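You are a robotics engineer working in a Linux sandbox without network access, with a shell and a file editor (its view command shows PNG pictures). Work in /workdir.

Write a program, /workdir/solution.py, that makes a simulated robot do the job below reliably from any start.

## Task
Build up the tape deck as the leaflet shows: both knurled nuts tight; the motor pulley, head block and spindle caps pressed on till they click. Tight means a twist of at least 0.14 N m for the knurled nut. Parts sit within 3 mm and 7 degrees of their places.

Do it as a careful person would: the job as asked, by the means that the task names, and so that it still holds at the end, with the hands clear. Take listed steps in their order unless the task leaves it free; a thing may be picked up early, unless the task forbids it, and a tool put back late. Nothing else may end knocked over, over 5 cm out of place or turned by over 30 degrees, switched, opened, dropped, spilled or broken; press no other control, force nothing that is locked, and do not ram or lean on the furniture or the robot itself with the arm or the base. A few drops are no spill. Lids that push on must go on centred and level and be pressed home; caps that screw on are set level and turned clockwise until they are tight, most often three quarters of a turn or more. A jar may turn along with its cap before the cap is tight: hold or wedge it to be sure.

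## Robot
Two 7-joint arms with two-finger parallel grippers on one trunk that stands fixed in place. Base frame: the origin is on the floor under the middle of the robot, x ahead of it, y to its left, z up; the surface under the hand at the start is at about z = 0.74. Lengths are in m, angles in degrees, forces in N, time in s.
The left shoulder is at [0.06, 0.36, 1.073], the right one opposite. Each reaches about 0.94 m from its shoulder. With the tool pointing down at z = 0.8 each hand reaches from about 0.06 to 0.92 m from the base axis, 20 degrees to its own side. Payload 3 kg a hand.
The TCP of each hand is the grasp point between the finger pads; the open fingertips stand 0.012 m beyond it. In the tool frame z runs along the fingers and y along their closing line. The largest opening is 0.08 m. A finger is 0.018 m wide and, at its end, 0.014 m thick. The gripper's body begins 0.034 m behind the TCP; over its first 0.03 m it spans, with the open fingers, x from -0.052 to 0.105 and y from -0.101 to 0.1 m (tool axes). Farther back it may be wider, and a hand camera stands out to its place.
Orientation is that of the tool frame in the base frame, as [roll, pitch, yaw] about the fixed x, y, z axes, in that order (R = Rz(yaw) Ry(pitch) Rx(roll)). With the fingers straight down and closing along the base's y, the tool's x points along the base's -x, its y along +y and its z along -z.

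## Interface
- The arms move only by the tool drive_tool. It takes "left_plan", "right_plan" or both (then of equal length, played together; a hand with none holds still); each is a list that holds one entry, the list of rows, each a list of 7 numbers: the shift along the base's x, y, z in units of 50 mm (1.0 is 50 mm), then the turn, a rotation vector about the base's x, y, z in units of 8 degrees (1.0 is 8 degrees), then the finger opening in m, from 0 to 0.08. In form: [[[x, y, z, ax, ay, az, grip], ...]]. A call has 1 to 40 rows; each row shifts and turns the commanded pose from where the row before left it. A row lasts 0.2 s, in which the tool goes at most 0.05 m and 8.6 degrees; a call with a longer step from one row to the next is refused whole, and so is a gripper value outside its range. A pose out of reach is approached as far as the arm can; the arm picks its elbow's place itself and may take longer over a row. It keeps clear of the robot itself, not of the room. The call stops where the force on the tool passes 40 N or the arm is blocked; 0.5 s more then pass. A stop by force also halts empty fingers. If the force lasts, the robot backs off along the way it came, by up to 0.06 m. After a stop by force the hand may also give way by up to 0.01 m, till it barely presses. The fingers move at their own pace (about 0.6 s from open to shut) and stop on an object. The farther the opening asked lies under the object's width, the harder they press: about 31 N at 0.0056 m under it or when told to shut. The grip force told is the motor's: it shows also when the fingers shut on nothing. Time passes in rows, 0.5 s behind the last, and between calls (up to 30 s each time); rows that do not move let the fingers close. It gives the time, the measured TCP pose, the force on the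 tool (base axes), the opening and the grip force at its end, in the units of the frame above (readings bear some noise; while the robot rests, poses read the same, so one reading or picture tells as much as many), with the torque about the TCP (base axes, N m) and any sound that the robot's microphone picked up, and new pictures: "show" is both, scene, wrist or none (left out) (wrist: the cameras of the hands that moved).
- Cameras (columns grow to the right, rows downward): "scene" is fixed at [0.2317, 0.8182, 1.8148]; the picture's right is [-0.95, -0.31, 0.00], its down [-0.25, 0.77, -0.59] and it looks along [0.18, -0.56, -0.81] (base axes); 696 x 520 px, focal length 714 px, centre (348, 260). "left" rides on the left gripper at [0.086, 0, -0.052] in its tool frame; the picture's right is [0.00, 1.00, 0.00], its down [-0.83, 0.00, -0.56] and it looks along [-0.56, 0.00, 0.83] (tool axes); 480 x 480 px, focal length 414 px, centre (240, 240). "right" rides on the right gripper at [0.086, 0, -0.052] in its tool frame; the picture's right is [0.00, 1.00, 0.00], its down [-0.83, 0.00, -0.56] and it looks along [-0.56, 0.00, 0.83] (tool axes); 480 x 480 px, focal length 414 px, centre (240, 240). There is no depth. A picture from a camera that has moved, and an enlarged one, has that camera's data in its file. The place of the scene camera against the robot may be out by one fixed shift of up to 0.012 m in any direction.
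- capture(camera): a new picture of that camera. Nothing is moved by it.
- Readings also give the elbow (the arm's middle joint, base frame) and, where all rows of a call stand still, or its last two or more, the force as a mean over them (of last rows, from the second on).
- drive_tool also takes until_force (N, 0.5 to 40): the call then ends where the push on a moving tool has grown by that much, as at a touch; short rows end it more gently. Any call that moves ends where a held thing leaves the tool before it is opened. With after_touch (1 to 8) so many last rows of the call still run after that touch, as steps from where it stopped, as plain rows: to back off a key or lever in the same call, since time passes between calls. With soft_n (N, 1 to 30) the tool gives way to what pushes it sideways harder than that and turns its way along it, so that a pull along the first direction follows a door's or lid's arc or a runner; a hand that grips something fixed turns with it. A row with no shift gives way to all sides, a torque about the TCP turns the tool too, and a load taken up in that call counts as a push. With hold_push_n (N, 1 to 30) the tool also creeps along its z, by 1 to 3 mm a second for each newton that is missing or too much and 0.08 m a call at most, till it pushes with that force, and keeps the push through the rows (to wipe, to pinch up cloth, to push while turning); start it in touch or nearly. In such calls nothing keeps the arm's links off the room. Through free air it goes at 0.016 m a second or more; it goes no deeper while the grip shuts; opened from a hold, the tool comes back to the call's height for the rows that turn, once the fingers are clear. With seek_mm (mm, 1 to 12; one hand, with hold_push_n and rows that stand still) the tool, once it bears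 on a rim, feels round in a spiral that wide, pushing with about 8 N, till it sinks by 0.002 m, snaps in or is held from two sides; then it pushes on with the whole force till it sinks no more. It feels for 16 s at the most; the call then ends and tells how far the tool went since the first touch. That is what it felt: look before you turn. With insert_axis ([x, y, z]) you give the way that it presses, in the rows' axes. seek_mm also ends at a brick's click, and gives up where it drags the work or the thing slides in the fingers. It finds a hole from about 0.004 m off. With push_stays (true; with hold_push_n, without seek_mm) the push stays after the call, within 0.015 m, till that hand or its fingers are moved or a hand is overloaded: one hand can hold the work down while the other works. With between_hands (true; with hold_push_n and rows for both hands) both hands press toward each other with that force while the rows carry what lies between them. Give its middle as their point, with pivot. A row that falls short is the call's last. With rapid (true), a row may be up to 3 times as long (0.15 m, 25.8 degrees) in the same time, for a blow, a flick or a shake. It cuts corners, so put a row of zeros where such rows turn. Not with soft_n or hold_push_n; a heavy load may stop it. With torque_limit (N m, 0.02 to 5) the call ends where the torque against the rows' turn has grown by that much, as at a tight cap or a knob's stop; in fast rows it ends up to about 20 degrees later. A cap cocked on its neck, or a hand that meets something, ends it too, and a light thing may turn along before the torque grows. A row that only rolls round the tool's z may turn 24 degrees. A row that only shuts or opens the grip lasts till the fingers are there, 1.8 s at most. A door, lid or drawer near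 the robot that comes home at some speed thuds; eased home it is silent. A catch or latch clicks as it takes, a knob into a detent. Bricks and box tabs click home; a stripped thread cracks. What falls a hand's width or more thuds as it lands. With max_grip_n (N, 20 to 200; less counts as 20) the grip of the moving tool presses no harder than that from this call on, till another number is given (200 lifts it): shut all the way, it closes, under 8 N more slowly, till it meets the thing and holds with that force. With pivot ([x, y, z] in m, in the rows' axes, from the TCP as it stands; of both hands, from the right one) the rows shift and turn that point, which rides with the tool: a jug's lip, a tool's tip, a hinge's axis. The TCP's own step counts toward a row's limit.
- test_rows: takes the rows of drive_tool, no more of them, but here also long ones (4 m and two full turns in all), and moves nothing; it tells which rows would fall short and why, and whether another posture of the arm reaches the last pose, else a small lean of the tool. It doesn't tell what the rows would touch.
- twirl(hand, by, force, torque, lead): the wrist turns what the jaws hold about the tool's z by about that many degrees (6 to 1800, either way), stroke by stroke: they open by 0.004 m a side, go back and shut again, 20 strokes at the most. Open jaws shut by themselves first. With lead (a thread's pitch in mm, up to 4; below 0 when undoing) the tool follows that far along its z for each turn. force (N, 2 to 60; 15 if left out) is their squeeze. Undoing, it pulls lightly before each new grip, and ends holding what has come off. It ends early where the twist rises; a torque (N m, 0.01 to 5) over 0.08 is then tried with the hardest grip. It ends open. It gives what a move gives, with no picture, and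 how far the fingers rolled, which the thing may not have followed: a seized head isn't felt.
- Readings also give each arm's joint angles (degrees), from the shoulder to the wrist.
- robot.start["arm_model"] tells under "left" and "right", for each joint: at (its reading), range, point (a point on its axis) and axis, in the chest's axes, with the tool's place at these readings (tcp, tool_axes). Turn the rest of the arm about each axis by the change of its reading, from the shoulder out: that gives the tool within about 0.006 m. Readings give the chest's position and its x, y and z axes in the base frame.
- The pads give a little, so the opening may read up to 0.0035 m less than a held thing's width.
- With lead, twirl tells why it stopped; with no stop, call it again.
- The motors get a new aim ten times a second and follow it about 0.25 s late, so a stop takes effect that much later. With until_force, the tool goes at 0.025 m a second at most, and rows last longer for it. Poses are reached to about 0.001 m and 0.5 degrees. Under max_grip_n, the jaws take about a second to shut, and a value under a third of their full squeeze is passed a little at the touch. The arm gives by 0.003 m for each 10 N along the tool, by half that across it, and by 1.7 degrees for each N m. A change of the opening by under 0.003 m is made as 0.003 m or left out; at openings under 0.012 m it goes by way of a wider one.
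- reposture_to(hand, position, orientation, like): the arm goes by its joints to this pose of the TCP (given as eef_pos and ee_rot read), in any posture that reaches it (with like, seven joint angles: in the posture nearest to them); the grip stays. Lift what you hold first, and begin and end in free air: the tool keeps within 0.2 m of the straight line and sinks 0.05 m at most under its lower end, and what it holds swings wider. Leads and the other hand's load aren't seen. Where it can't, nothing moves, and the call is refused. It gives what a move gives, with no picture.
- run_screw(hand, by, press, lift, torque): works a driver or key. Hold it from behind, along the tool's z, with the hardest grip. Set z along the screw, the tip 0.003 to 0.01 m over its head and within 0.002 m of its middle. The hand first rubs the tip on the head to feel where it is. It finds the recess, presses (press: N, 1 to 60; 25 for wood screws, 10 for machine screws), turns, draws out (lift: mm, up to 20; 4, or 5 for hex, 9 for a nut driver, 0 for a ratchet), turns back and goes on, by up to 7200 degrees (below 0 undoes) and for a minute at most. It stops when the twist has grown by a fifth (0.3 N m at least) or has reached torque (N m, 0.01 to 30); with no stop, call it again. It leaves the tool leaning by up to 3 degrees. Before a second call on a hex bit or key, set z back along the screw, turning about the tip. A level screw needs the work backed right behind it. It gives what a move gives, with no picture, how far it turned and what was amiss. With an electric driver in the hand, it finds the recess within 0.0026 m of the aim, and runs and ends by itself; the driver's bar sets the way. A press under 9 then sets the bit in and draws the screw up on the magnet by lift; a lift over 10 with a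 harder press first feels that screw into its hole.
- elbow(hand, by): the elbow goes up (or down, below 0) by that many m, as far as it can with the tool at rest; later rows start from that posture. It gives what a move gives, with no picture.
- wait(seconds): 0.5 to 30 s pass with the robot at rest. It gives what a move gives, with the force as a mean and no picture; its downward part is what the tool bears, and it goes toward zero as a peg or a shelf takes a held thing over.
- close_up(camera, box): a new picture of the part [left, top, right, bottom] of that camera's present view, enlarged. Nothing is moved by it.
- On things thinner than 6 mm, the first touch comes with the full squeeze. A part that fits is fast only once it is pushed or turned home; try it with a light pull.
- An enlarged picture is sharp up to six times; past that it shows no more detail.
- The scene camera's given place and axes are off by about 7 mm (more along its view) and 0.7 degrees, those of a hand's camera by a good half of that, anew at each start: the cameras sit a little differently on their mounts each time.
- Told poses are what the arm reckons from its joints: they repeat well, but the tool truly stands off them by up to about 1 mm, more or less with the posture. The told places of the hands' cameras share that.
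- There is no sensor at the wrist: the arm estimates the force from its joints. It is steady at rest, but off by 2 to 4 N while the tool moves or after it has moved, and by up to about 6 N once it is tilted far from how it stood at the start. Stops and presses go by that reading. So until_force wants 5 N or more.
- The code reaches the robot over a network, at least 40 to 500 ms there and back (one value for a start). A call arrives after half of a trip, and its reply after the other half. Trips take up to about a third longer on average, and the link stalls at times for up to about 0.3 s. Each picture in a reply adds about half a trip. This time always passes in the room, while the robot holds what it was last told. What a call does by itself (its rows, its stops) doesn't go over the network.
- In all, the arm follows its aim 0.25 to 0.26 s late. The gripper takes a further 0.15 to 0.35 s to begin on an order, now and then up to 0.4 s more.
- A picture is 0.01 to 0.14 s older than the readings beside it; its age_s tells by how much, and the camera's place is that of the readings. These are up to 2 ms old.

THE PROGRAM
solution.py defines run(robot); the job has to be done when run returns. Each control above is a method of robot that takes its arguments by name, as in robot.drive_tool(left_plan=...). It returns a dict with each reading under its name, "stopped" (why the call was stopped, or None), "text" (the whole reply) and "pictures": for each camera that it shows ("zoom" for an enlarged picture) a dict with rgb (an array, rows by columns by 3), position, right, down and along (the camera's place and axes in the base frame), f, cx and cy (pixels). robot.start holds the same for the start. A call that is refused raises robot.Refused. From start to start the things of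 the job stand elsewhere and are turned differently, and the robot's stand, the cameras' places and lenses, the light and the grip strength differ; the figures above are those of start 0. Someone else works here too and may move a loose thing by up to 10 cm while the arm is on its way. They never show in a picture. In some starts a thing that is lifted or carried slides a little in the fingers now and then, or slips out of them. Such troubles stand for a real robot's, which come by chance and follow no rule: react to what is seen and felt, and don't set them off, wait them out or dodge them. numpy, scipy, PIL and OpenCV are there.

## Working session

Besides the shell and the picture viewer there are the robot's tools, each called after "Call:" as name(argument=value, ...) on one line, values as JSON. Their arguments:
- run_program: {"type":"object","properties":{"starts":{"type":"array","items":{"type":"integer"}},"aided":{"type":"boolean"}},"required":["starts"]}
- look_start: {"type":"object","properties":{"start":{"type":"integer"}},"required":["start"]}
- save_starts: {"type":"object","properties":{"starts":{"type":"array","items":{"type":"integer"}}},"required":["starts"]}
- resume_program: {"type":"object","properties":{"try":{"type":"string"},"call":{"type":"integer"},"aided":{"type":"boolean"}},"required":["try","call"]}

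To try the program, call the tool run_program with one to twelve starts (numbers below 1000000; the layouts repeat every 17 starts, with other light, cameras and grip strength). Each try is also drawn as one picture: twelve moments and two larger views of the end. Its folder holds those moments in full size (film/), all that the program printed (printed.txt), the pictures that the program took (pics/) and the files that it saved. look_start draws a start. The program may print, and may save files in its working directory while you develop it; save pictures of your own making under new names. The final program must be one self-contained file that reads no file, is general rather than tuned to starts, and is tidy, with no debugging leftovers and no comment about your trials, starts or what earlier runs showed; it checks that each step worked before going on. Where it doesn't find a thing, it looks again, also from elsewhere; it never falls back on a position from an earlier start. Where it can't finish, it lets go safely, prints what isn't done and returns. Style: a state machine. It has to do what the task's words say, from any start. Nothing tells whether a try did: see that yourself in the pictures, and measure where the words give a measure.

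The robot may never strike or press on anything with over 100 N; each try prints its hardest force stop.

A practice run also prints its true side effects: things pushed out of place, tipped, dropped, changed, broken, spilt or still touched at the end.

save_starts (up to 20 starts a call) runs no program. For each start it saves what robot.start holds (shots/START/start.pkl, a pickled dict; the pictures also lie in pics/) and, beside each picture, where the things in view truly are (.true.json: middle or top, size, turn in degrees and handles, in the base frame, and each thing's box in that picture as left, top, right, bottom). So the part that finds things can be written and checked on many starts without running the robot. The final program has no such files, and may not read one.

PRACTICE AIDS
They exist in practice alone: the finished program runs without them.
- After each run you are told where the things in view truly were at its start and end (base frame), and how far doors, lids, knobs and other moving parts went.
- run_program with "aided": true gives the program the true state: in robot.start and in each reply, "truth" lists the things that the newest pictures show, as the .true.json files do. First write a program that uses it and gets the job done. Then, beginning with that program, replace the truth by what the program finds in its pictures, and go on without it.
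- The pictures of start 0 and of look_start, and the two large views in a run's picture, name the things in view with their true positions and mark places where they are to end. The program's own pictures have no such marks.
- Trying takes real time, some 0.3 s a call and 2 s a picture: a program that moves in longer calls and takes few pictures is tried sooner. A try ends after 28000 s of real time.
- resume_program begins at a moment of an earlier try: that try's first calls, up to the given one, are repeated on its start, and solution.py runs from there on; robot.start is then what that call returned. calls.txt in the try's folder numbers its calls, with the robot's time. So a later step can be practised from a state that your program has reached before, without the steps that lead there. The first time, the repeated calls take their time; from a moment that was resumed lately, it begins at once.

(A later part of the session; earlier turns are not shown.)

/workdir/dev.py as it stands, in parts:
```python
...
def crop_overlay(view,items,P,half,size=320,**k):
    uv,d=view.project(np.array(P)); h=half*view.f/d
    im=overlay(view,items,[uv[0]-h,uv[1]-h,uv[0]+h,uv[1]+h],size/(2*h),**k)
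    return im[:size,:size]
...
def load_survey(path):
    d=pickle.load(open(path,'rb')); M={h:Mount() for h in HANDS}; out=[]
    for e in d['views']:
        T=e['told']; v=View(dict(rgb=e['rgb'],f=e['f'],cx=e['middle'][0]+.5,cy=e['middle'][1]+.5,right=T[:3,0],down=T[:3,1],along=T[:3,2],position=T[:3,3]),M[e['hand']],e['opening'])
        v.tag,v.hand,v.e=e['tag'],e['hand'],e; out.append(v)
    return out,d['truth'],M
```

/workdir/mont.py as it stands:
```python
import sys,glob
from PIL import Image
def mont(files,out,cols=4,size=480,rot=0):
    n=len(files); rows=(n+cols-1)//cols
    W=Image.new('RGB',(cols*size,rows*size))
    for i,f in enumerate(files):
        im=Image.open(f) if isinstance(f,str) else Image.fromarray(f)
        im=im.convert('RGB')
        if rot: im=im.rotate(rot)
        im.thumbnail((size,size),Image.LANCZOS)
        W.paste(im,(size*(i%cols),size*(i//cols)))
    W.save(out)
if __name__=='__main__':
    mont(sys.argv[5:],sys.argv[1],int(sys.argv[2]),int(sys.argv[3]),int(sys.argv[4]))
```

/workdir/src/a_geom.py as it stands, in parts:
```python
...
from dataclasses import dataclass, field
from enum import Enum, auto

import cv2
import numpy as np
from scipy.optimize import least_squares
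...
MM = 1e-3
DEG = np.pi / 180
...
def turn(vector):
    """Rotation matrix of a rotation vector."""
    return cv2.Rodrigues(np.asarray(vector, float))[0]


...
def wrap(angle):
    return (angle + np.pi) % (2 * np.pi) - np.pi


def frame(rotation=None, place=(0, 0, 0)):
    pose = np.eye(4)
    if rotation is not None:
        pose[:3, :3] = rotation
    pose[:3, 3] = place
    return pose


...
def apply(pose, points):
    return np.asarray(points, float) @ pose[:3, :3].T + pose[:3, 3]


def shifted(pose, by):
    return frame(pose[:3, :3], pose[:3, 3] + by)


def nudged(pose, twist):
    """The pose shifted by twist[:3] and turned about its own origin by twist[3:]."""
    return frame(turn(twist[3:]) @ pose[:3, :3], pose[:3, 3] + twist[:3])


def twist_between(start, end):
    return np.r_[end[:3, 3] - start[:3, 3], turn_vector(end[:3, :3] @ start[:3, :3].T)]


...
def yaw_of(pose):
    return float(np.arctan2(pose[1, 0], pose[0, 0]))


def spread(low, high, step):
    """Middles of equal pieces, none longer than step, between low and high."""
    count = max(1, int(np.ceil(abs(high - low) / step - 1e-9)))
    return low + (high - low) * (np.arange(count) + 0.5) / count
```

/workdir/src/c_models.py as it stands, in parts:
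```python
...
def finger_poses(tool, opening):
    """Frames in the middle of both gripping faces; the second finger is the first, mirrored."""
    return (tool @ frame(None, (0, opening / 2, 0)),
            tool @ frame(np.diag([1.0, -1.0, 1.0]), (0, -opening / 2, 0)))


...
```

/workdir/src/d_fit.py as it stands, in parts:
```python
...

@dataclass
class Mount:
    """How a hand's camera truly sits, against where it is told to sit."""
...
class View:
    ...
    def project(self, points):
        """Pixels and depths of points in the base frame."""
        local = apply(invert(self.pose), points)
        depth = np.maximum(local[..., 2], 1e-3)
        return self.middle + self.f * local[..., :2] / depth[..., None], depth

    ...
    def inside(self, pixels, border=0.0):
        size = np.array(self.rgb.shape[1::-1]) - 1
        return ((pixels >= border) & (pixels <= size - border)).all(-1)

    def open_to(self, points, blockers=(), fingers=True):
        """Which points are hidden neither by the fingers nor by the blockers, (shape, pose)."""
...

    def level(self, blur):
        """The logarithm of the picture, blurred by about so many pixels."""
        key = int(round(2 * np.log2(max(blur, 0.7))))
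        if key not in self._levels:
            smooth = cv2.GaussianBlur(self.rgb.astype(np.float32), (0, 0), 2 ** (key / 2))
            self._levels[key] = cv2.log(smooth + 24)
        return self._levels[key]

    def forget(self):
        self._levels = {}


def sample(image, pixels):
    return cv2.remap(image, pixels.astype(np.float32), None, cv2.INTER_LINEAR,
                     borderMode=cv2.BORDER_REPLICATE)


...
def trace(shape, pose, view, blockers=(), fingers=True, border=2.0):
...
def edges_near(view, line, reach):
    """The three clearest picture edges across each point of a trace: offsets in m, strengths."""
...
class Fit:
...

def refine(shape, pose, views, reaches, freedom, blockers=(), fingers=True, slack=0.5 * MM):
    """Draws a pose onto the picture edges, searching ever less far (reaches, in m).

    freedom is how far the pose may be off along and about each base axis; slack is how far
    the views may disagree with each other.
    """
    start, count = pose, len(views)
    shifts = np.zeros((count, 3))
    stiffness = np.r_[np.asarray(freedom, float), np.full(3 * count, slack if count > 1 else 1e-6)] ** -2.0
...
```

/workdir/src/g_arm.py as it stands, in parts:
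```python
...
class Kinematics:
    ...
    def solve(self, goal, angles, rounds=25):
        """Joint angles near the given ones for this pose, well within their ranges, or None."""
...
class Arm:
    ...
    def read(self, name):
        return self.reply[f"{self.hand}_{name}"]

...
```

```bash
cd /workdir; ls runs; ls runs/011_start20 | head; python -c "
import pickle
d=pickle.load(open('runs/011_start20/survey.pkl','rb'))
for t in d['truth']: print(t)
" | cut -c1-260 | head -30
```

```text
002_start16
003_start16
004_start16
005_start13
006_start13
007_start6
008_start5
009_start13
010_start17
010_start18
010_start19
011_start20
011_start21
011_start22
011_start23
011_start24
011_start25
011_start26
012_start27
012_start28
012_start29
012_start30
012_start31
012_start32
012_start33
calls.txt
film
film.png
pics
printed.txt
solution.py
survey.pkl
{'name': 'tape deck', 'centre': [0.632, -0.015, 0.785], 'size': [0.256, 0.172, 0.09], 'yaw': -24.0, 'tilt': 0, 'foot_top_z': [0.74, 0.83]}
{'name': 'brass flywheel', 'centre': [0.51, -0.247, 0.773], 'size': [0.055, 0.055, 0.046], 'yaw': 39.0, 'tilt': 0, 'foot_top_z': [0.75, 0.796]}
{'name': 'idler wheel', 'centre': [0.539, -0.317, 0.76], 'size': [0.034, 0.034, 0.02], 'yaw': -92.0, 'tilt': 0, 'foot_top_z': [0.75, 0.77]}
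{'name': 'reel table', 'centre': [0.6, -0.198, 0.763], 'size': [0.049, 0.049, 0.026], 'yaw': -92.0, 'tilt': 0, 'foot_top_z': [0.75, 0.776]}
{'name': 'guide roller', 'centre': [0.705, -0.17, 0.747], 'size': [0.015, 0.015, 0.018], 'yaw': 89.0, 'tilt': 90, 'foot_top_z': [0.74, 0.755]}
{'name': 'reel table', 'centre': [0.717, -0.236, 0.763], 'size': [0.049, 0.049, 0.026], 'yaw': -92.0, 'tilt': 0, 'foot_top_z': [0.75, 0.776]}
{'name': 'guide roller', 'centre': [0.765, -0.29, 0.759], 'size': [0.015, 0.015, 0.018], 'yaw': -83.0, 'tilt': 0, 'foot_top_z': [0.75, 0.768]}
{'name': 'head plate', 'centre': [0.632, 0.261, 0.775], 'size': [0.196, 0.044, 0.026], 'yaw': -4.0, 'tilt': 0, 'foot_top_z': [0.762, 0.788]}
{'name': 'pinch roller', 'centre': [0.727, 0.205, 0.759], 'size': [0.02, 0.02, 0.018], 'yaw': -151.0, 'tilt': 0, 'foot_top_z': [0.75, 0.768]}
{'name': 'motor pulley', 'centre': [0.699, -0.292, 0.758], 'size': [0.016, 0.016, 0.024], 'yaw': 163.0, 'tilt': 87, 'foot_top_z': [0.749, 0.766]}
{'name': 'spindle cap', 'centre': [0.72, -0.426, 0.747], 'size': [0.015, 0.015, 0.016], 'yaw': 119.0, 'tilt': 90, 'foot_top_z': [0.737, 0.758]}
{'name': 'spindle cap', 'centre': [0.62, -0.335, 0.758], 'size': [0.015, 0.015, 0.016], 'yaw': -137.0, 'tilt': 0, 'foot_top_z': [0.75, 0.766]}
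{'name': 'head block', 'centre': [0.521, 0.125, 0.751], 'size': [0.036, 0.022, 0.021], 'yaw': -155.0, 'tilt': 90, 'foot_top_z': [0.74, 0.762]}
{'name': 'knurled nut', 'centre': [0.488, 0.26, 0.757], 'size': [0.018, 0.018, 0.014], 'yaw': 58.0, 'tilt': 0, 'foot_top_z': [0.75, 0.764]}
{'name': 'knurled nut', 'centre': [0.666, 0.155, 0.757], 'size': [0.018, 0.018, 0.014], 'yaw': -44.0, 'tilt': 0, 'foot_top_z': [0.75, 0.764]}
{'name': 'wheel board', 'centre': [0.65, -0.276, 0.748], 'size': [0.17, 0.31, 0.017], 'yaw': -92.0, 'tilt': 0, 'foot_top_z': [0.74, 0.757]}
{'name': 'deck parts board', 'centre': [0.63, 0.226, 0.751], 'size': [0.17, 0.31, 0.022], 'yaw': -94.0, 'tilt': 0, 'foot_top_z': [0.74, 0.762]}
```

```bash
cd /workdir; mkdir -p data; for d in runs/01[012]_start*; do s=${d##*start}; ln -sf /workdir/$d/survey.pkl data/L$((s%17)).pkl; done; ls data | wc -l
cat > t4.py <<'E'
from dev import *
import collections
S=collections.defaultdict(set)
for L in range(17):
    d=pickle.load(open(f'data/L{L}.pkl','rb'))
    for t in d['truth']: S[t['name']].add(tuple(t['size']))
    print(L,len(d['views']),[ (t['name'][:12],t['centre'],t['yaw']) for t in d['truth'] if t['name'] in('tape deck leaflet',)], len(d['truth']))
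for k,v in S.items(): print(k,v)
E
python t4.py
```

```text
17
0 13 [('tape deck le', [0.817, 0.051, 0.873], -106.0)] 20
1 13 [('tape deck le', [0.805, 0.104, 0.873], -96.0)] 20
2 13 [('tape deck le', [0.917, 0.136, 0.873], -88.0)] 19
3 14 [] 17
4 13 [('tape deck le', [0.85, -0.002, 0.873], -92.0)] 19
5 14 [('tape deck le', [0.886, 0.131, 0.873], -83.0)] 19
6 13 [('tape deck le', [0.81, 0.065, 0.873], -102.0)] 19
7 13 [('tape deck le', [0.835, 0.003, 0.873], -86.0)] 19
8 14 [('tape deck le', [0.911, 0.058, 0.873], -88.0)] 19
9 14 [('tape deck le', [0.904, 0.174, 0.873], -86.0)] 19
10 12 [('tape deck le', [0.756, -0.02, 0.873], -97.0)] 20
11 14 [('tape deck le', [0.867, -0.028, 0.873], -99.0)] 18
12 14 [] 18
13 14 [] 18
14 13 [('tape deck le', [0.786, 0.066, 0.873], -94.0)] 20
15 14 [] 18
16 12 [('tape deck le', [0.721, 0.087, 0.873], -89.0)] 19
tape deck {(0.256, 0.172, 0.09)}
brass flywheel {(0.055, 0.055, 0.046)}
idler wheel {(0.034, 0.034, 0.02)}
reel table {(0.049, 0.049, 0.026)}
guide roller {(0.015, 0.015, 0.018)}
head plate {(0.196, 0.044, 0.026)}
pinch roller {(0.02, 0.02, 0.018)}
motor pulley {(0.016, 0.016, 0.024)}
spindle cap {(0.015, 0.015, 0.016)}
head block {(0.036, 0.022, 0.021)}
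knurled nut {(0.018, 0.018, 0.014)}
deck parts board {(0.17, 0.31, 0.022)}
putty tin {(0.04, 0.04, 0.034)}
record brush {(0.08, 0.03, 0.038)}
tape deck leaflet {(0.42, 0.193, 0.265)}
wheel board {(0.17, 0.31, 0.017)}
fluid bottle {(0.032, 0.032, 0.084)}
```

```bash
cd /workdir; cat > t5.py <<'E'
from dev import *
import sys
L=int(sys.argv[1])
V,truth,M=load_survey(f'data/L{L}.pkl')
S=[v for v in V if v.tag=='survey']
order=[5,6,2,1,4,7,3,0]
rows=[np.hstack([cv2.resize(S[i].rgb,(400,400),interpolation=cv2.INTER_AREA) for i in order[k:k+4]]) for k in (0,4)]
Image.fromarray(np.vstack(rows)).save('v/a.png')
E
python t5.py 10
```

```text
(no output)
```

View /workdir/v/a.png

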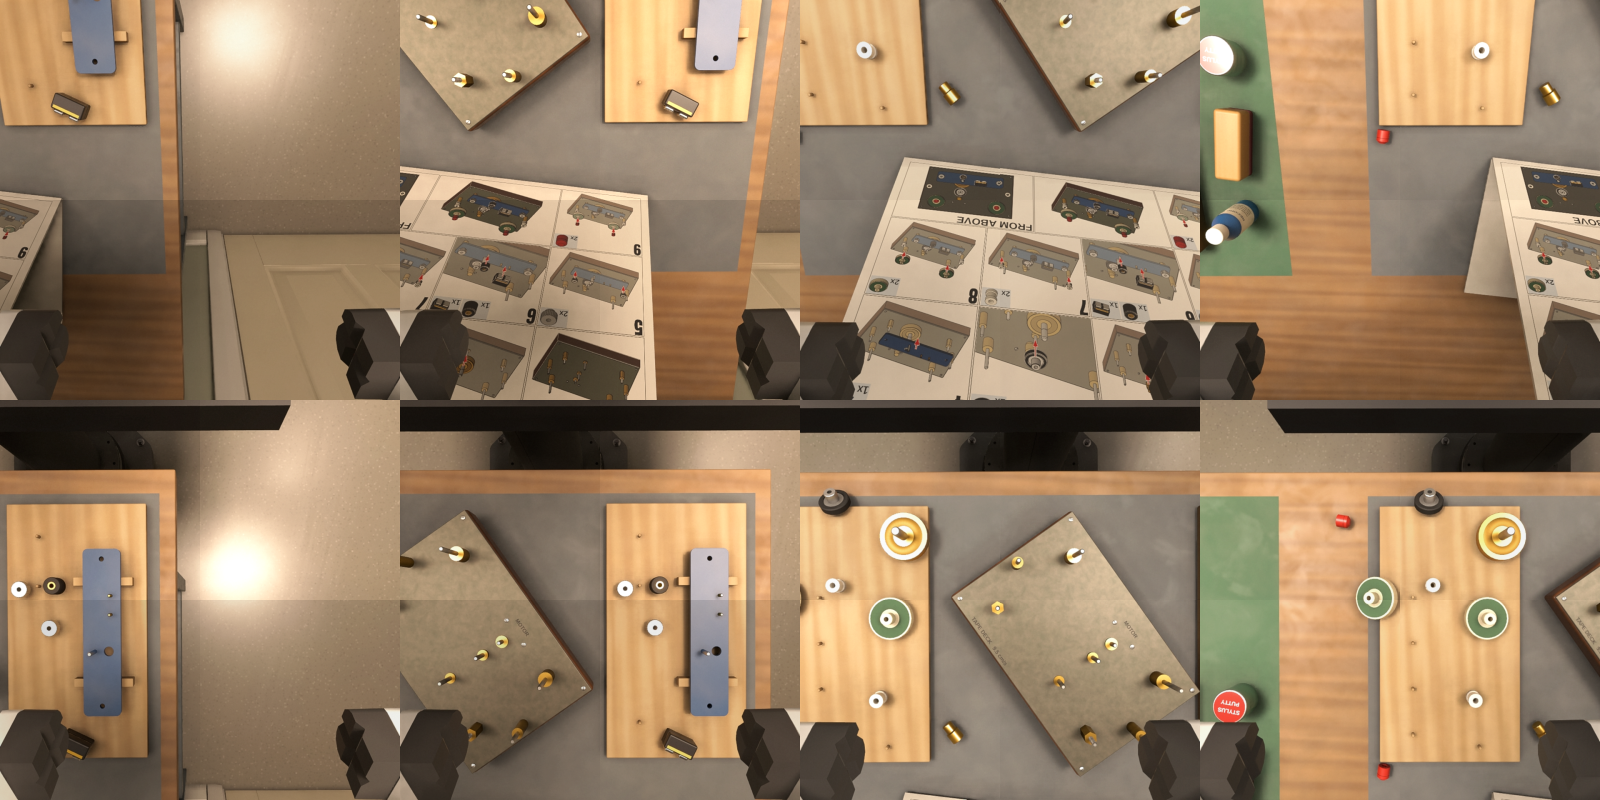

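```bash
cd /workdir; cat > t6.py <<'E'
from dev import *
ims=[]
for f in ('runs/007_start6/parts.pkl','runs/009_start13/parts.pkl'):
    D=pickle.load(open(f,'rb'))
    for i,d in enumerate(D):
        print(f[5:8],i,{k:(v if k in('name','tag','kind') or isinstance(v,(str,float)) else type(v).__name__) for k,v in d.items()})
E
python t6.py | cut -c1-200; cat mont.py; cat runs/008_start5/pics/068_zoom.json
```

```text
007 0 {'tag': 'brass flywheel side', 'cam': 'dict', 'r': 'dict'}
007 1 {'tag': 'brass flywheel own', 'cam': 'dict', 'r': 'dict'}
007 2 {'tag': 'brass flywheel under', 'cam': 'dict', 'r': 'dict'}
007 3 {'tag': 'idler wheel side', 'cam': 'dict', 'r': 'dict'}
007 4 {'tag': 'idler wheel own', 'cam': 'dict', 'r': 'dict'}
007 5 {'tag': 'idler wheel under', 'cam': 'dict', 'r': 'dict'}
007 6 {'tag': 'reel table side', 'cam': 'dict', 'r': 'dict'}
007 7 {'tag': 'reel table own', 'cam': 'dict', 'r': 'dict'}
007 8 {'tag': 'reel table under', 'cam': 'dict', 'r': 'dict'}
007 9 {'tag': 'guide roller side', 'cam': 'dict', 'r': 'dict'}
007 10 {'tag': 'guide roller own', 'cam': 'dict', 'r': 'dict'}
007 11 {'tag': 'guide roller under', 'cam': 'dict', 'r': 'dict'}
007 12 {'tag': 'spindle cap side', 'cam': 'dict', 'r': 'dict'}
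007 13 {'tag': 'spindle cap own', 'cam': 'dict', 'r': 'dict'}
007 14 {'tag': 'spindle cap under', 'cam': 'dict', 'r': 'dict'}
009 0 {'tag': 'pulley', 'cam': 'dict', 'r': 'dict'}
009 1 {'tag': 'pulley', 'cam': 'dict', 'r': 'dict'}
009 2 {'tag': 'pulley', 'cam': 'dict', 'r': 'dict'}
009 3 {'tag': 'plate top', 'cam': 'dict', 'r': 'dict'}
009 4 {'tag': 'plate top', 'cam': 'dict', 'r': 'dict'}
009 5 {'tag': 'plate top', 'cam': 'dict', 'r': 'dict'}
009 6 {'tag': 'head plate side', 'cam': 'dict', 'r': 'dict'}
009 7 {'tag': 'head plate own', 'cam': 'dict', 'r': 'dict'}
009 8 {'tag': 'head plate under', 'cam': 'dict', 'r': 'dict'}
009 9 {'tag': 'pinch roller side', 'cam': 'dict', 'r': 'dict'}
009 10 {'tag': 'pinch roller own', 'cam': 'dict', 'r': 'dict'}
009 11 {'tag': 'pinch roller under', 'cam': 'dict', 'r': 'dict'}
009 12 {'tag': 'head block side', 'cam': 'dict', 'r': 'dict'}
009 13 {'tag': 'head block own', 'cam': 'dict', 'r': 'dict'}
009 14 {'tag': 'head block under', 'cam': 'dict', 'r': 'dict'}
009 15 {'tag': 'head block end', 'cam': 'dict', 'r': 'dict'}
009 16 {'tag': 'head block back', 'cam': 'dict', 'r': 'dict'}
009 17 {'tag': 'knurled nut side', 'cam': 'dict', 'r': 'dict'}
009 18 {'tag': 'knurled nut own', 'cam': 'dict', 'r': 'dict'}
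009 19 {'tag': 'knurled nut under', 'cam': 'dict', 'r': 'dict'}
import sys,glob
from PIL import Image
def mont(files,out,cols=4,size=480,rot=0):
    n=len(files); rows=(n+cols-1)//cols
    W=Image.new('RGB',(cols*size,rows*size))
    for i,f in enumerate(files):
        im=Image.open(f) if isinstance(f,str) else Image.fromarray(f)
        im=im.convert('RGB')
        if rot: im=im.rotate(rot)
        im.thumbnail((size,size),Image.LANCZOS)
        W.paste(im,(size*(i%cols),size*(i//cols)))
    W.save(out)
if __name__=='__main__':
    mont(sys.argv[5:],sys.argv[1],int(sys.argv[2]),int(sys.argv[3]),int(sys.argv[4]))
{"position": [0.4479, -0.1604, 1.051], "right": [-0.9999, 0.0031, 0.0104], "down": [0.0104, 0.0017, 1.0], "along": [0.0031, 1.0, -0.0017], "f": 2486.0, "cx": 258.0, "cy": 246.0, "age_s": 0.044}
```

```bash
cd /workdir; cat > t6.py <<'E'
from dev import *
A=pickle.load(open('runs/007_start6/parts.pkl','rb')); B=pickle.load(open('runs/009_start13/parts.pkl','rb'))
ims=[A[i]['cam']['rgb'] for i in (0,3,6,9,12)]+[A[i]['cam']['rgb'] for i in (2,5,8,11,14)]+[B[i]['cam']['rgb'] for i in (0,1,2,9,11)]+[f'runs/008_start5/pics/{k}_zoom.png' for k in ('068','069','072','075','079')]
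mont(ims,'v/a.png',5,320)
E
python t6.py
```

```text
(no output)
```

View /workdir/v/a.png

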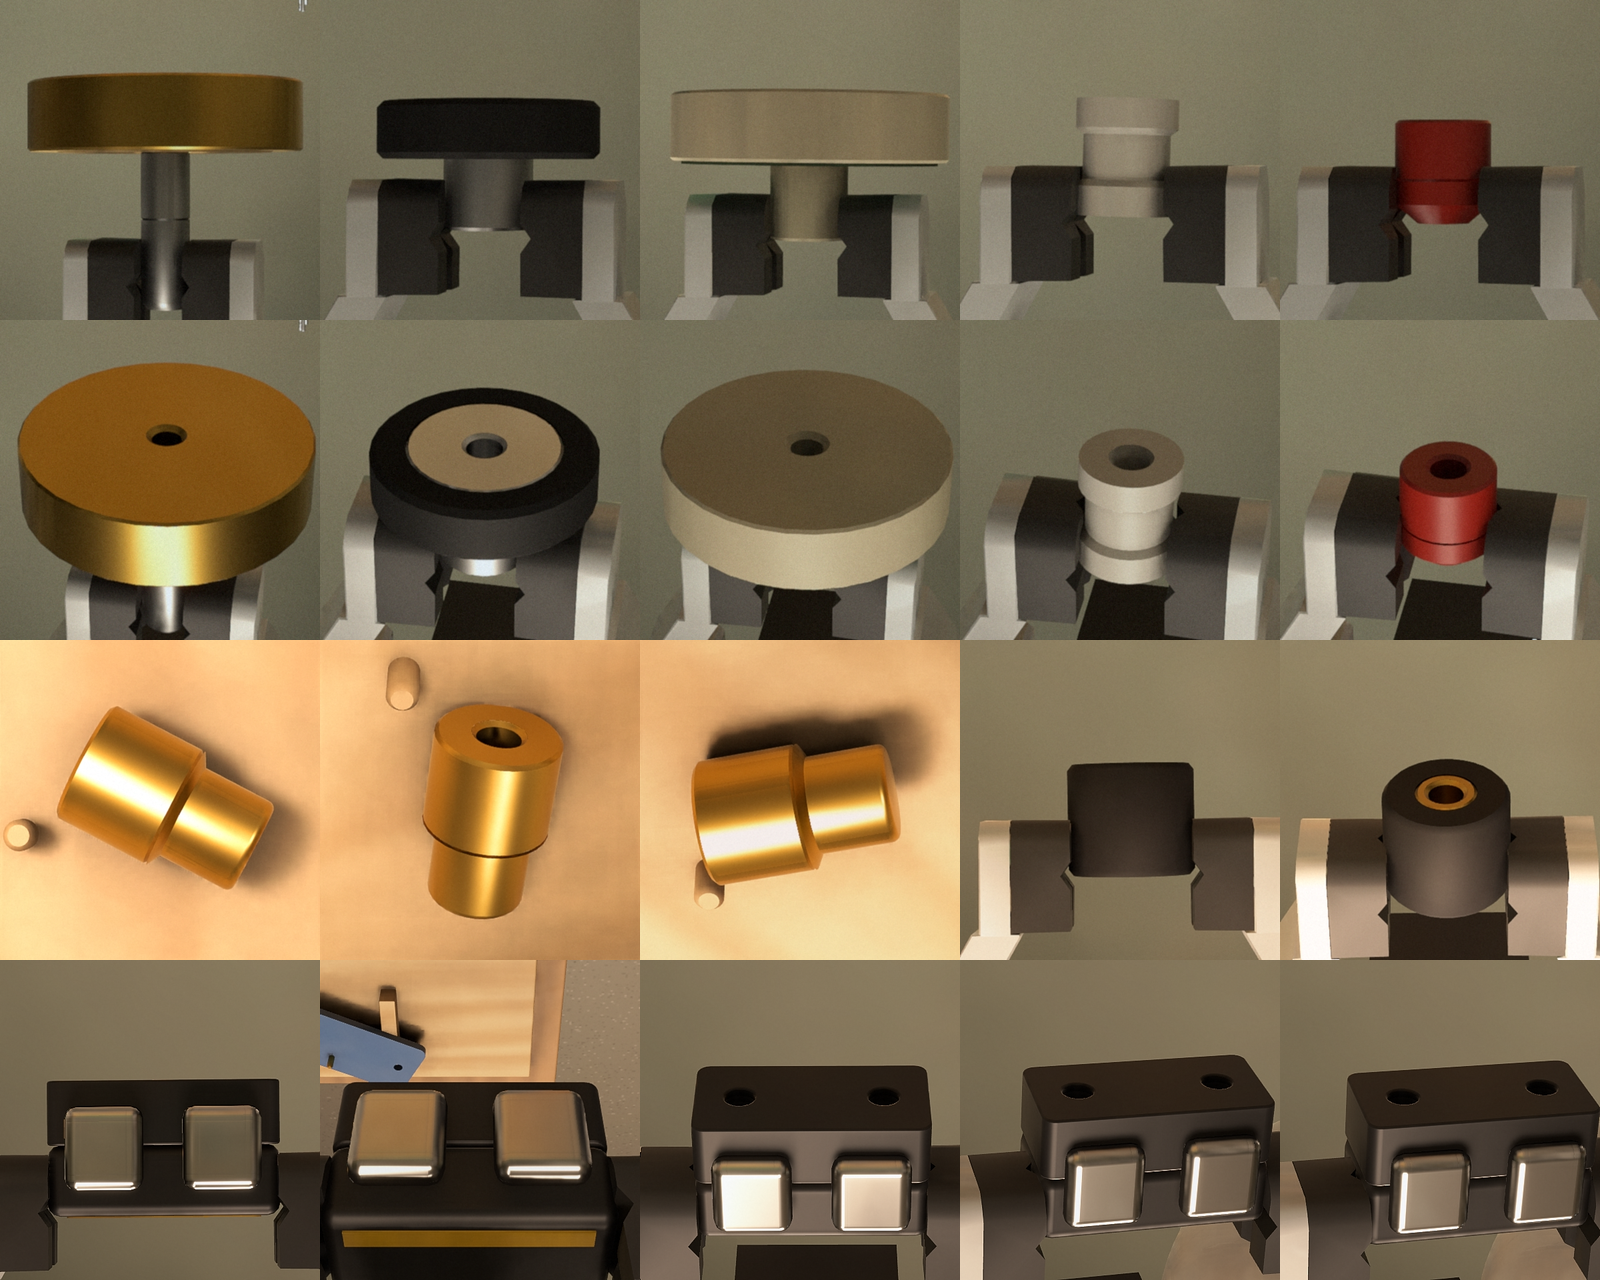

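```bash
cd /workdir; python - <<'E'
import re
s=open('src/d_fit.py').read()
i=s.index('def refine(')
s=s[:i]+'''def refine(shape, pose, views, reaches, freedom, blockers=(), fingers=True, slack=0.5 * MM, mounts=()):
    """Draws a pose onto the picture edges, searching ever less far (reaches, in m).

    freedom is how far the pose may be off along and about each base axis; slack is how far
    the views may disagree with each other. The given camera mounts are corrected as well.
    """
    start, count = pose, len(views)
    shifts = np.zeros((count, 3))
    first_mount = 6 + 3 * count
    stiffness = np.r_[np.asarray(freedom, float), np.full(3 * count, slack if count > 1 else 1e-6),
                      np.tile(MOUNT_FREEDOM, len(mounts))] ** -2.0
    support = length = 0.0
    for reach in reaches:
        rows = []
        for i, view in enumerate(views):
            line = trace(shape, shifted(pose, shifts[i]), view, blockers, fingers)
            if len(line.points) < 4:
                continue
            slopes = np.zeros((len(line.points), len(stiffness)))
            slopes[:, :3] = slopes[:, 6 + 3 * i:9 + 3 * i] = line.across
            slopes[:, 3:6] = np.cross(line.points - pose[:3, 3] - shifts[i], line.across)
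            if view.mount in mounts:
                column = first_mount + 6 * mounts.index(view.mount)
                slopes[:, column:column + 6] = -np.c_[
                    line.across @ view.told[:3, :3],
                    np.cross(line.points - view.eye, line.across) @ view.told[:3, :3]]
            rows.append((slopes, *edges_near(view, line, reach), line.lengths,
                         np.hypot(0.45 * line.scale, 0.1 * MM)))
        if not rows:
            return Fit(pose, 0.0, 0.0, shifts)
        slopes, offsets, strength, lengths, noise = (np.concatenate(part) for part in zip(*rows))
        so_far = np.concatenate([twist_between(start, pose), shifts.ravel(),
                                 *(twist_between(frame(), mount.error) for mount in mounts)])
        step = np.zeros(len(so_far))
        for width in reach * np.geomspace(0.6, 0.15, 6):
            blur = np.maximum(noise, width)[:, None]
            match = strength * np.exp(-0.5 * ((offsets - (slopes @ step)[:, None]) / blur) ** 2)
            match /= match.sum(1, keepdims=True) + 0.15
            weights = match.sum(1) * lengths / (4 * MM) / blur[:, 0] ** 2
            aims = (match * offsets).sum(1) / np.maximum(match.sum(1), 1e-9)
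            step = np.linalg.solve(slopes.T @ (weights[:, None] * slopes) + np.diag(stiffness),
                                   slopes.T @ (weights * aims) - stiffness * so_far)
        pose, shifts = nudged(pose, step[:6]), shifts + step[6:first_mount].reshape(-1, 3)
        for mount, twist in zip(mounts, step[first_mount:].reshape(-1, 6)):
            mount.error = nudged(mount.error, twist)
        misses = (offsets - (slopes @ step)[:, None]) / (2 * noise[:, None])
        length = float(lengths.sum())
        support = float((strength * np.exp(-0.5 * misses ** 2)).max(1) @ lengths) / length
    return Fit(pose, support, length, shifts)


'''
s=s.replace('''@dataclass
class Mount:''','''MOUNT_FREEDOM = np.r_[3 * MM, 3 * MM, 6 * MM, np.full(3, 0.5 * DEG)]


@dataclass(eq=False)
class Mount:''')
open('src/d_fit.py','w').write(s)
E
cat > src/e_search.py <<'E'
# ---------------------------------------------------------------- searching pictures

DIRECTIONS = 12


class Grid:
    """Square cells over a piece of a level plane."""

    def __init__(self, low, high, cell):
        self.low, self.cell = np.array(low[:2], float), cell
        self.size = tuple(np.round((np.array(high[:2]) - self.low) / cell).astype(int) + 1)

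    def index(self, points):
        return np.rint((np.asarray(points)[..., :2] - self.low) / self.cell).astype(int)

    def place(self, index):
        return self.low + np.asarray(index) * self.cell

    def points(self, height):
        x, y = (low + self.cell * np.arange(count) for low, count in zip(self.low, self.size))
        return np.stack(np.broadcast_arrays(x[:, None], y[None, :], height), -1)


def laid_flat(view, grid, height):
    """The view's logarithm laid on a level plane, and which cells it shows."""
    pixels, depth = view.project(grid.points(height))
    blur = 0.5 * grid.cell * view.f / float(np.median(depth))
    return sample(view.level(blur), pixels), sample(view.clear, pixels) * view.inside(pixels, 1) > 0.99


def edge_maps(flat, contrast, tolerance):
    """For each direction, how clear an edge across it lies within tolerance cells of each cell."""
    dx, dy = (cv2.Sobel(flat, cv2.CV_32F, k, 1 - k, scale=0.25) for k in (0, 1))
    xx, xy, yy = (dx * dx).sum(2), (dx * dy).sum(2), (dy * dy).sum(2)
    power = xx + yy
    cosine, sine = (xx - yy) / (power + 1e-9), 2 * xy / (power + 1e-9)
    strength = power / (power + contrast ** 2)
    maps = []
    for angle in np.arange(DIRECTIONS) * 2 * np.pi / DIRECTIONS:
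        agreement = np.maximum(cosine * np.cos(angle) + sine * np.sin(angle), 0).astype(np.float32)
        maps.append(cv2.dilate(strength * agreement ** 3, np.ones((2 * tolerance + 1,) * 2)))
    return np.array(maps)


def direction_of(tangents):
    """The number of the edge map for each of these level tangents."""
    across = np.arctan2(tangents[..., 0], -tangents[..., 1])
    return np.rint(across / np.pi * DIRECTIONS).astype(int) % DIRECTIONS


def find_rectangles(views, area, height, half_sides, count):
    """The likeliest poses, at that height, of a level rectangle."""
    grid = Grid(area[0] - max(half_sides), area[1] + max(half_sides), 3 * MM)
    maps = np.zeros((DIRECTIONS, *grid.size), np.float32)
    for view in views:
        flat, shown = laid_flat(view, grid, height)
        maps = np.maximum(maps, edge_maps(flat, 0.15, 1) * shown)
        view.forget()
    maps -= maps.mean(0)
    a, b = half_sides
    step = (a + b) / 16
    points = [(s, side * b) for s in spread(-a, a, step) for side in (-1, 1)]
    tangents = [X] * len(points)
    points += [(side * a, s) for s in spread(-b, b, step) for side in (-1, 1)]
    tangents += [Y] * (len(points) - len(tangents))
    border = int(np.hypot(a, b) / grid.cell) + 2
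    maps = np.pad(maps, ((0, 0), (border, border), (border, border)))
    best, best_yaw = np.full(grid.size, -np.inf), np.zeros(grid.size)
    for yaw in np.arange(0, 180, 1.5) * DEG:
        rotation = turn(yaw * Z)
        cells = np.rint(np.array(points) @ rotation[:2, :2].T / grid.cell).astype(int) + border
        score = sum(maps[k, i:i + grid.size[0], j:j + grid.size[1]]
                    for k, (i, j) in zip(direction_of(np.array(tangents) @ rotation.T), cells))
        best_yaw[score > best] = yaw
        best = np.maximum(best, score)
    return [frame(turn(best_yaw[cell] * Z), (*grid.place(cell), height))
            for cell in peaks(best, count, 6)]


def peaks(values, count, apart):
    """The cells of the highest local peaks."""
    values = values.astype(np.float32)
    cells = np.argwhere(values >= cv2.dilate(values, np.ones((2 * apart + 1,) * 2)))
    return [tuple(cell) for cell in cells[np.argsort(-values[tuple(cells.T)])[:count]]]


E
python - <<'E'
s=open('/workdir/src/d_fit.py').read()
s=s.replace('''    def level(self, blur):''','''    @cached_property
    def clear(self):
        """A mask of the pixels that the fingers leave free."""
        mask = np.ones(self.rgb.shape[:2], np.float32)
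        for pose in finger_poses(self.tool, self.opening):
            for box in FINGER_SHADE.boxes:
                corners = self.project(apply(pose, list(product(*box.reshape(2, 3).T))))[0]
                cv2.fillConvexPoly(mask, cv2.convexHull(corners.astype(np.int32)), 0)
        return mask

    def level(self, blur):''')
open('/workdir/src/d_fit.py','w').write(s)
s=open('/workdir/src/a_geom.py').read()
s=s.replace("from enum import Enum, auto\n","from enum import Enum, auto\nfrom functools import cached_property\nfrom itertools import product\n")
open('/workdir/src/a_geom.py','w').write(s)
E
cat > t7.py <<'E'
from dev import *
AREA=np.array([[0.2,-0.55],[0.95,0.62]])
out={}
for L in range(17):
    V,truth,M=load_survey(f'data/L{L}.pkl')
    S=[v for v in V if v.tag=='survey']
    t=[t for t in truth if t['name']=='tape deck'][0]
    t0=time.time()
    C=find_rectangles(S,AREA,0.776,(0.1256,0.0842),4)
    t1=time.time()
    best=None
    res=[]
    for k,c in enumerate(C):
        for flip in (0,np.pi):
            P=shifted(c,-0.036*Z)@frame(turn(flip*Z))
            f=refine(DECK,P,S,np.array([7,4,2,1])*MM,[.01,.01,.002,1e-4,1e-4,.03],slack=4*MM)
            res.append((f.support,k,f))
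    res.sort(key=lambda r:-r[0]); f=res[0][2]
    t2=time.time()
    g=refine(DECK,f.pose,V,np.array([10,7,5,3,2,1.5,1,1,.7])*MM,[.01,.01,.005,1e-4,1e-4,.03],slack=0.3*MM,mounts=list(M.values()))
    t3=time.time()
    print(L,[(round(r[0],2),r[1]) for r in res[:3]],'sup %.2f'%g.support,(g.pose[:3,3]-np.r_[t['centre'][:2],0.74])*1e3,round(wrap(yaw_of(g.pose)-t['yaw']*DEG)/DEG,1),'shift %.2f'%(np.abs(g.shifts).max()*1e3),'t %.1f %.1f %.1f'%(t1-t0,t2-t1,t3-t2),[ (twist_between(frame(),m.error)*[1e3,1e3,1e3,1/DEG,1/DEG,1/DEG]).round(1).tolist() for m in M.values()])
    out[L]=dict(deck=g.pose,mounts={h:m.error for h,m in M.items()})
pickle.dump(out,open('data/calib.pkl','wb'))
E
python t7.py
```

```text
0 [(0.52, 0), (0.26, 0), (0.17, 2)] sup 0.69 [-0.57  0.12  0.8 ] -0.0 shift 0.79 t 1.0 2.1 1.5 [[-0.2, -3.8, -3.1, 0.1, 0.2, -0.1], [-1.9, 3.0, 6.7, -0.1, 0.3, -0.3]]
1 [(0.74, 0), (0.29, 0), (0.16, 3)] sup 0.71 [-0.32  0.09  0.97] 0.1 shift 0.76 t 1.0 1.7 1.7 [[1.7, 1.2, -3.7, -0.1, -0.3, -0.1], [1.8, 1.5, -5.1, 0.4, -0.1, 0.4]]
2 [(0.48, 0), (0.23, 2), (0.22, 0)] sup 0.76 [0.36 0.59 1.15] -0.2 shift 0.61 t 0.9 1.7 1.6 [[2.8, -4.1, 1.5, -0.2, 0.2, 0.2], [2.6, 0.6, 3.0, -0.2, 0.2, 0.2]]
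3 [(0.71, 1), (0.28, 1), (0.16, 3)] sup 0.71 [-0.64 -1.85  1.39] -0.2 shift 0.55 t 0.9 1.6 1.6 [[0.2, 2.2, 0.1, 0.0, 0.2, -0.1], [4.0, 1.9, 0.6, 0.3, -0.0, -0.2]]
4 [(0.55, 1), (0.25, 1), (0.22, 3)] sup 0.64 [ 0.26 -0.91  4.25] -0.6 shift 1.81 t 0.8 1.7 1.5 [[-2.9, 2.4, -4.8, -0.1, 0.3, -0.2], [2.9, -1.8, -4.4, 0.3, 0.5, -0.3]]
5 [(0.67, 0), (0.28, 0), (0.18, 1)] sup 0.74 [1.62 0.76 0.64] -0.5 shift 0.86 t 0.9 1.7 1.7 [[0.2, 2.6, -1.5, 0.4, 0.1, 0.3], [2.8, 1.3, -4.2, -0.4, 0.0, -0.3]]
6 [(0.73, 0), (0.28, 0), (0.17, 2)] sup 0.78 [-0.59 -0.16  0.09] 0.2 shift 0.96 t 0.8 1.7 1.6 [[-0.6, 0.6, 5.0, -0.3, -0.2, 0.1], [0.2, -0.7, -5.2, 0.1, -0.1, 0.6]]
7 [(0.75, 0), (0.29, 0), (0.18, 3)] sup 0.73 [-1.67  0.14  1.2 ] -0.1 shift 0.62 t 0.8 1.8 1.5 [[0.8, 1.5, -3.1, -0.1, 0.1, -0.1], [0.8, -2.4, 1.3, 0.0, -0.1, 0.2]]
8 [(0.81, 0), (0.34, 0), (0.21, 1)] sup 0.77 [-0.05  0.13  1.06] 0.0 shift 0.71 t 0.8 1.6 1.6 [[-1.0, 1.9, -3.2, -0.2, 0.0, 0.4], [1.9, -1.8, 3.5, -0.2, -0.2, 0.4]]
9 [(0.66, 0), (0.27, 0), (0.25, 2)] sup 0.72 [-0.46  0.07  0.6 ] 0.0 shift 0.65 t 0.8 1.4 1.6 [[0.4, 5.1, 8.0, 0.0, -0.1, -0.2], [-0.4, -0.9, -4.4, 0.4, -0.4, 0.4]]
10 [(0.73, 0), (0.29, 0), (0.2, 2)] sup 0.70 [ 0.52 -0.06  0.04] 0.0 shift 0.95 t 0.8 1.7 1.3 [[0.1, -1.2, 1.6, -0.4, -0.2, 0.3], [0.2, -3.3, 4.0, -0.2, -0.0, 0.5]]
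11 [(0.48, 0), (0.21, 0), (0.18, 2)] sup 0.68 [-0.78  0.09  0.87] 0.1 shift 0.83 t 0.7 1.7 1.6 [[-3.8, 0.5, -5.0, 0.2, 0.1, -0.2], [0.3, 3.4, 3.2, -0.3, 0.4, 0.4]]
12 [(0.71, 0), (0.3, 0), (0.17, 1)] sup 0.72 [ 0.43 -0.15  0.3 ] -0.2 shift 0.68 t 0.8 1.7 1.4 [[4.3, 2.8, -3.0, 0.3, -0.2, 0.4], [-1.0, -0.4, 0.4, 0.3, -0.1, -0.2]]
13 [(0.62, 0), (0.29, 0), (0.18, 1)] sup 0.74 [-1.82 -0.71  0.56] -0.1 shift 0.71 t 0.9 1.6 1.5 [[2.0, 0.7, 5.0, 0.7, -0.3, 0.1], [1.5, 3.0, -9.5, -0.3, -0.5, 0.1]]
14 [(0.51, 0), (0.25, 0), (0.19, 1)] sup 0.72 [-0.98  0.16 -0.11] 0.3 shift 1.21 t 0.9 1.7 1.5 [[0.2, 1.9, -5.3, 0.5, 0.1, 0.2], [3.3, 2.1, -3.2, 0.3, 0.1, 0.0]]
15 [(0.73, 0), (0.3, 0), (0.16, 2)] sup 0.71 [-0.27 -0.68  1.19] 0.1 shift 1.66 t 0.9 1.9 1.7 [[4.5, -0.9, -6.0, -0.1, -0.0, -0.1], [0.6, 1.9, -0.1, -0.1, -0.0, -0.1]]
16 [(0.75, 0), (0.27, 0), (0.17, 1)] sup 0.72 [-1.19  0.12  1.4 ] -0.2 shift 0.77 t 0.9 1.7 1.2 [[-0.2, -0.7, 0.6, 0.1, -0.2, -0.1], [-2.2, -3.9, -2.9, 0.1, -0.1, -0.1]]
```

```bash
cd /workdir; cat >> dev.py <<'E'
def layout(L):
    V,truth,M=load_survey(f'/workdir/data/L{L}.pkl'); c=pickle.load(open('/workdir/data/calib.pkl','rb'))[L]
    for h in M: M[h].error=c['mounts'][h]
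    return V,truth,c['deck']
def seeing(V,P,border=40):
    P=np.array([P]); return [v for v in V if v.inside(v.project(P)[0],border)[0] and v.open_to(P)[0]]
E
cat > t8.py <<'E'
from dev import *
ims=[]
for L in range(17):
    V,truth,deck=layout(L)
    for t in truth:
        if t['name']=='knurled nut' and (t['tilt']>5 or L in(0,3,7,12)):
            vs=seeing(V,t['centre']); print(L,t['tilt'],t['yaw'],len(vs))
            for v in vs[:3]: ims.append(crop_overlay(v,[],t['centre'],0.018,160))
mont(ims,'v/a.png',9,160)
E
python t8.py
```

```text
0 0 72.0 8
0 0 3.0 3
1 90 -94.0 2
2 180 -146.0 3
2 180 -152.0 6
3 0 58.0 5
3 0 -44.0 6
4 180 28.0 7
7 0 -117.0 6
7 0 -123.0 7
12 0 -167.0 9
12 90 -3.0 3
```

View /workdir/v/a.png

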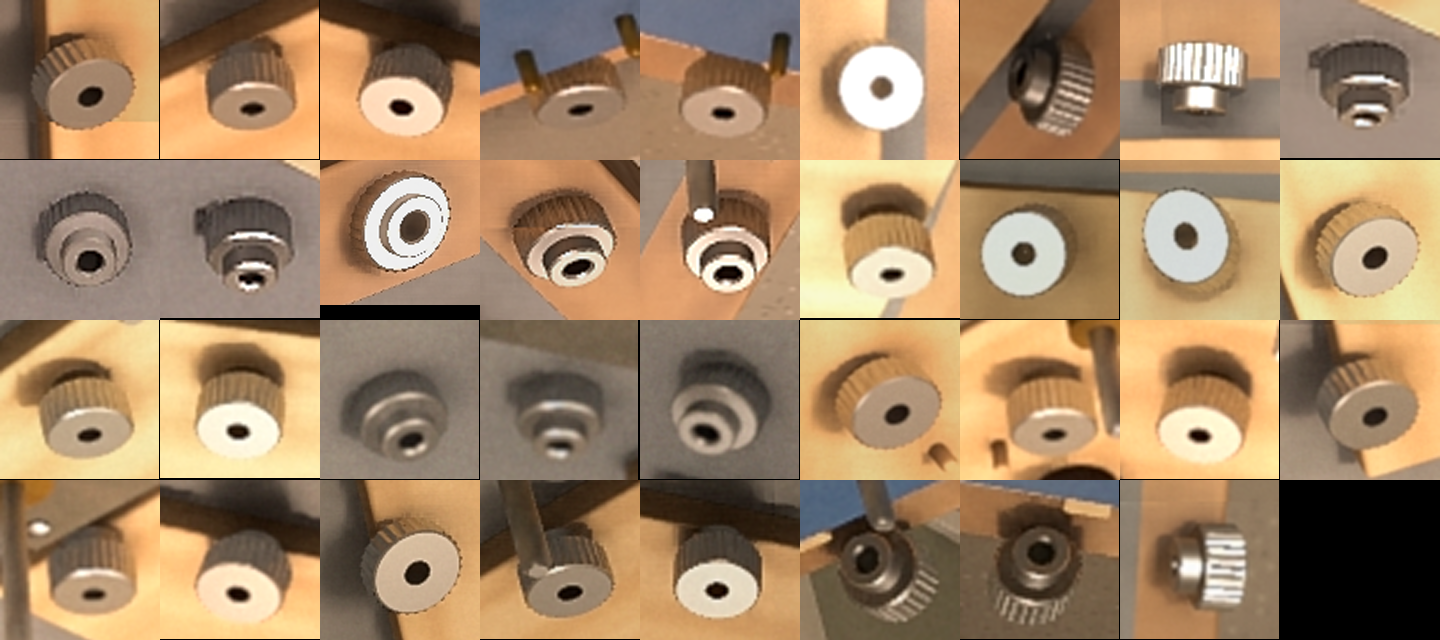

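```bash
cd /workdir; cat > t9.py <<'E'
from dev import *
B=pickle.load(open('runs/009_start13/parts.pkl','rb'))
V,truth,deck=layout(8)
ims=[]
t=[t for t in truth if t['name']=='head plate'][0]
P=frame(turn(t['yaw']*DEG*Z),(*t['centre'][:2],0.766))
vs=seeing(V,t['centre'],100)
g=Grid((-0.105,-0.03),(0.105,0.03),0.00014)
for v in vs[:3]:
    im=sample(v.rgb,v.project(apply(P,g.points(0.0)))[0]).transpose(1,0,2)[::-1]
    ims.append(im)
print(t)
Image.fromarray(np.vstack(ims)).save('v/a.png')
ims=[]
for L in (0,3,9,11,1,12,16,5,6):
    V,truth,deck=layout(L)
    t=[t for t in truth if t['name']=='head block'][0]; print(L,t['yaw'],t['tilt'])
    for v in seeing(V,t['centre'])[:3]: ims.append(crop_overlay(v,[],t['centre'],0.028,170,gamma=0.7))
mont(ims,'v/b.png',9,170)
E
python t9.py
```

```text
{'name': 'head plate', 'centre': [0.589, 0.406, 0.775], 'size': [0.196, 0.044, 0.026], 'yaw': -6.0, 'tilt': 0, 'foot_top_z': [0.762, 0.788]}
0 172.0 0
3 -155.0 90
9 3.0 90
11 -72.0 90
1 -96.0 26
12 89.0 26
16 -52.0 27
5 177.0 0
6 -64.0 0
```

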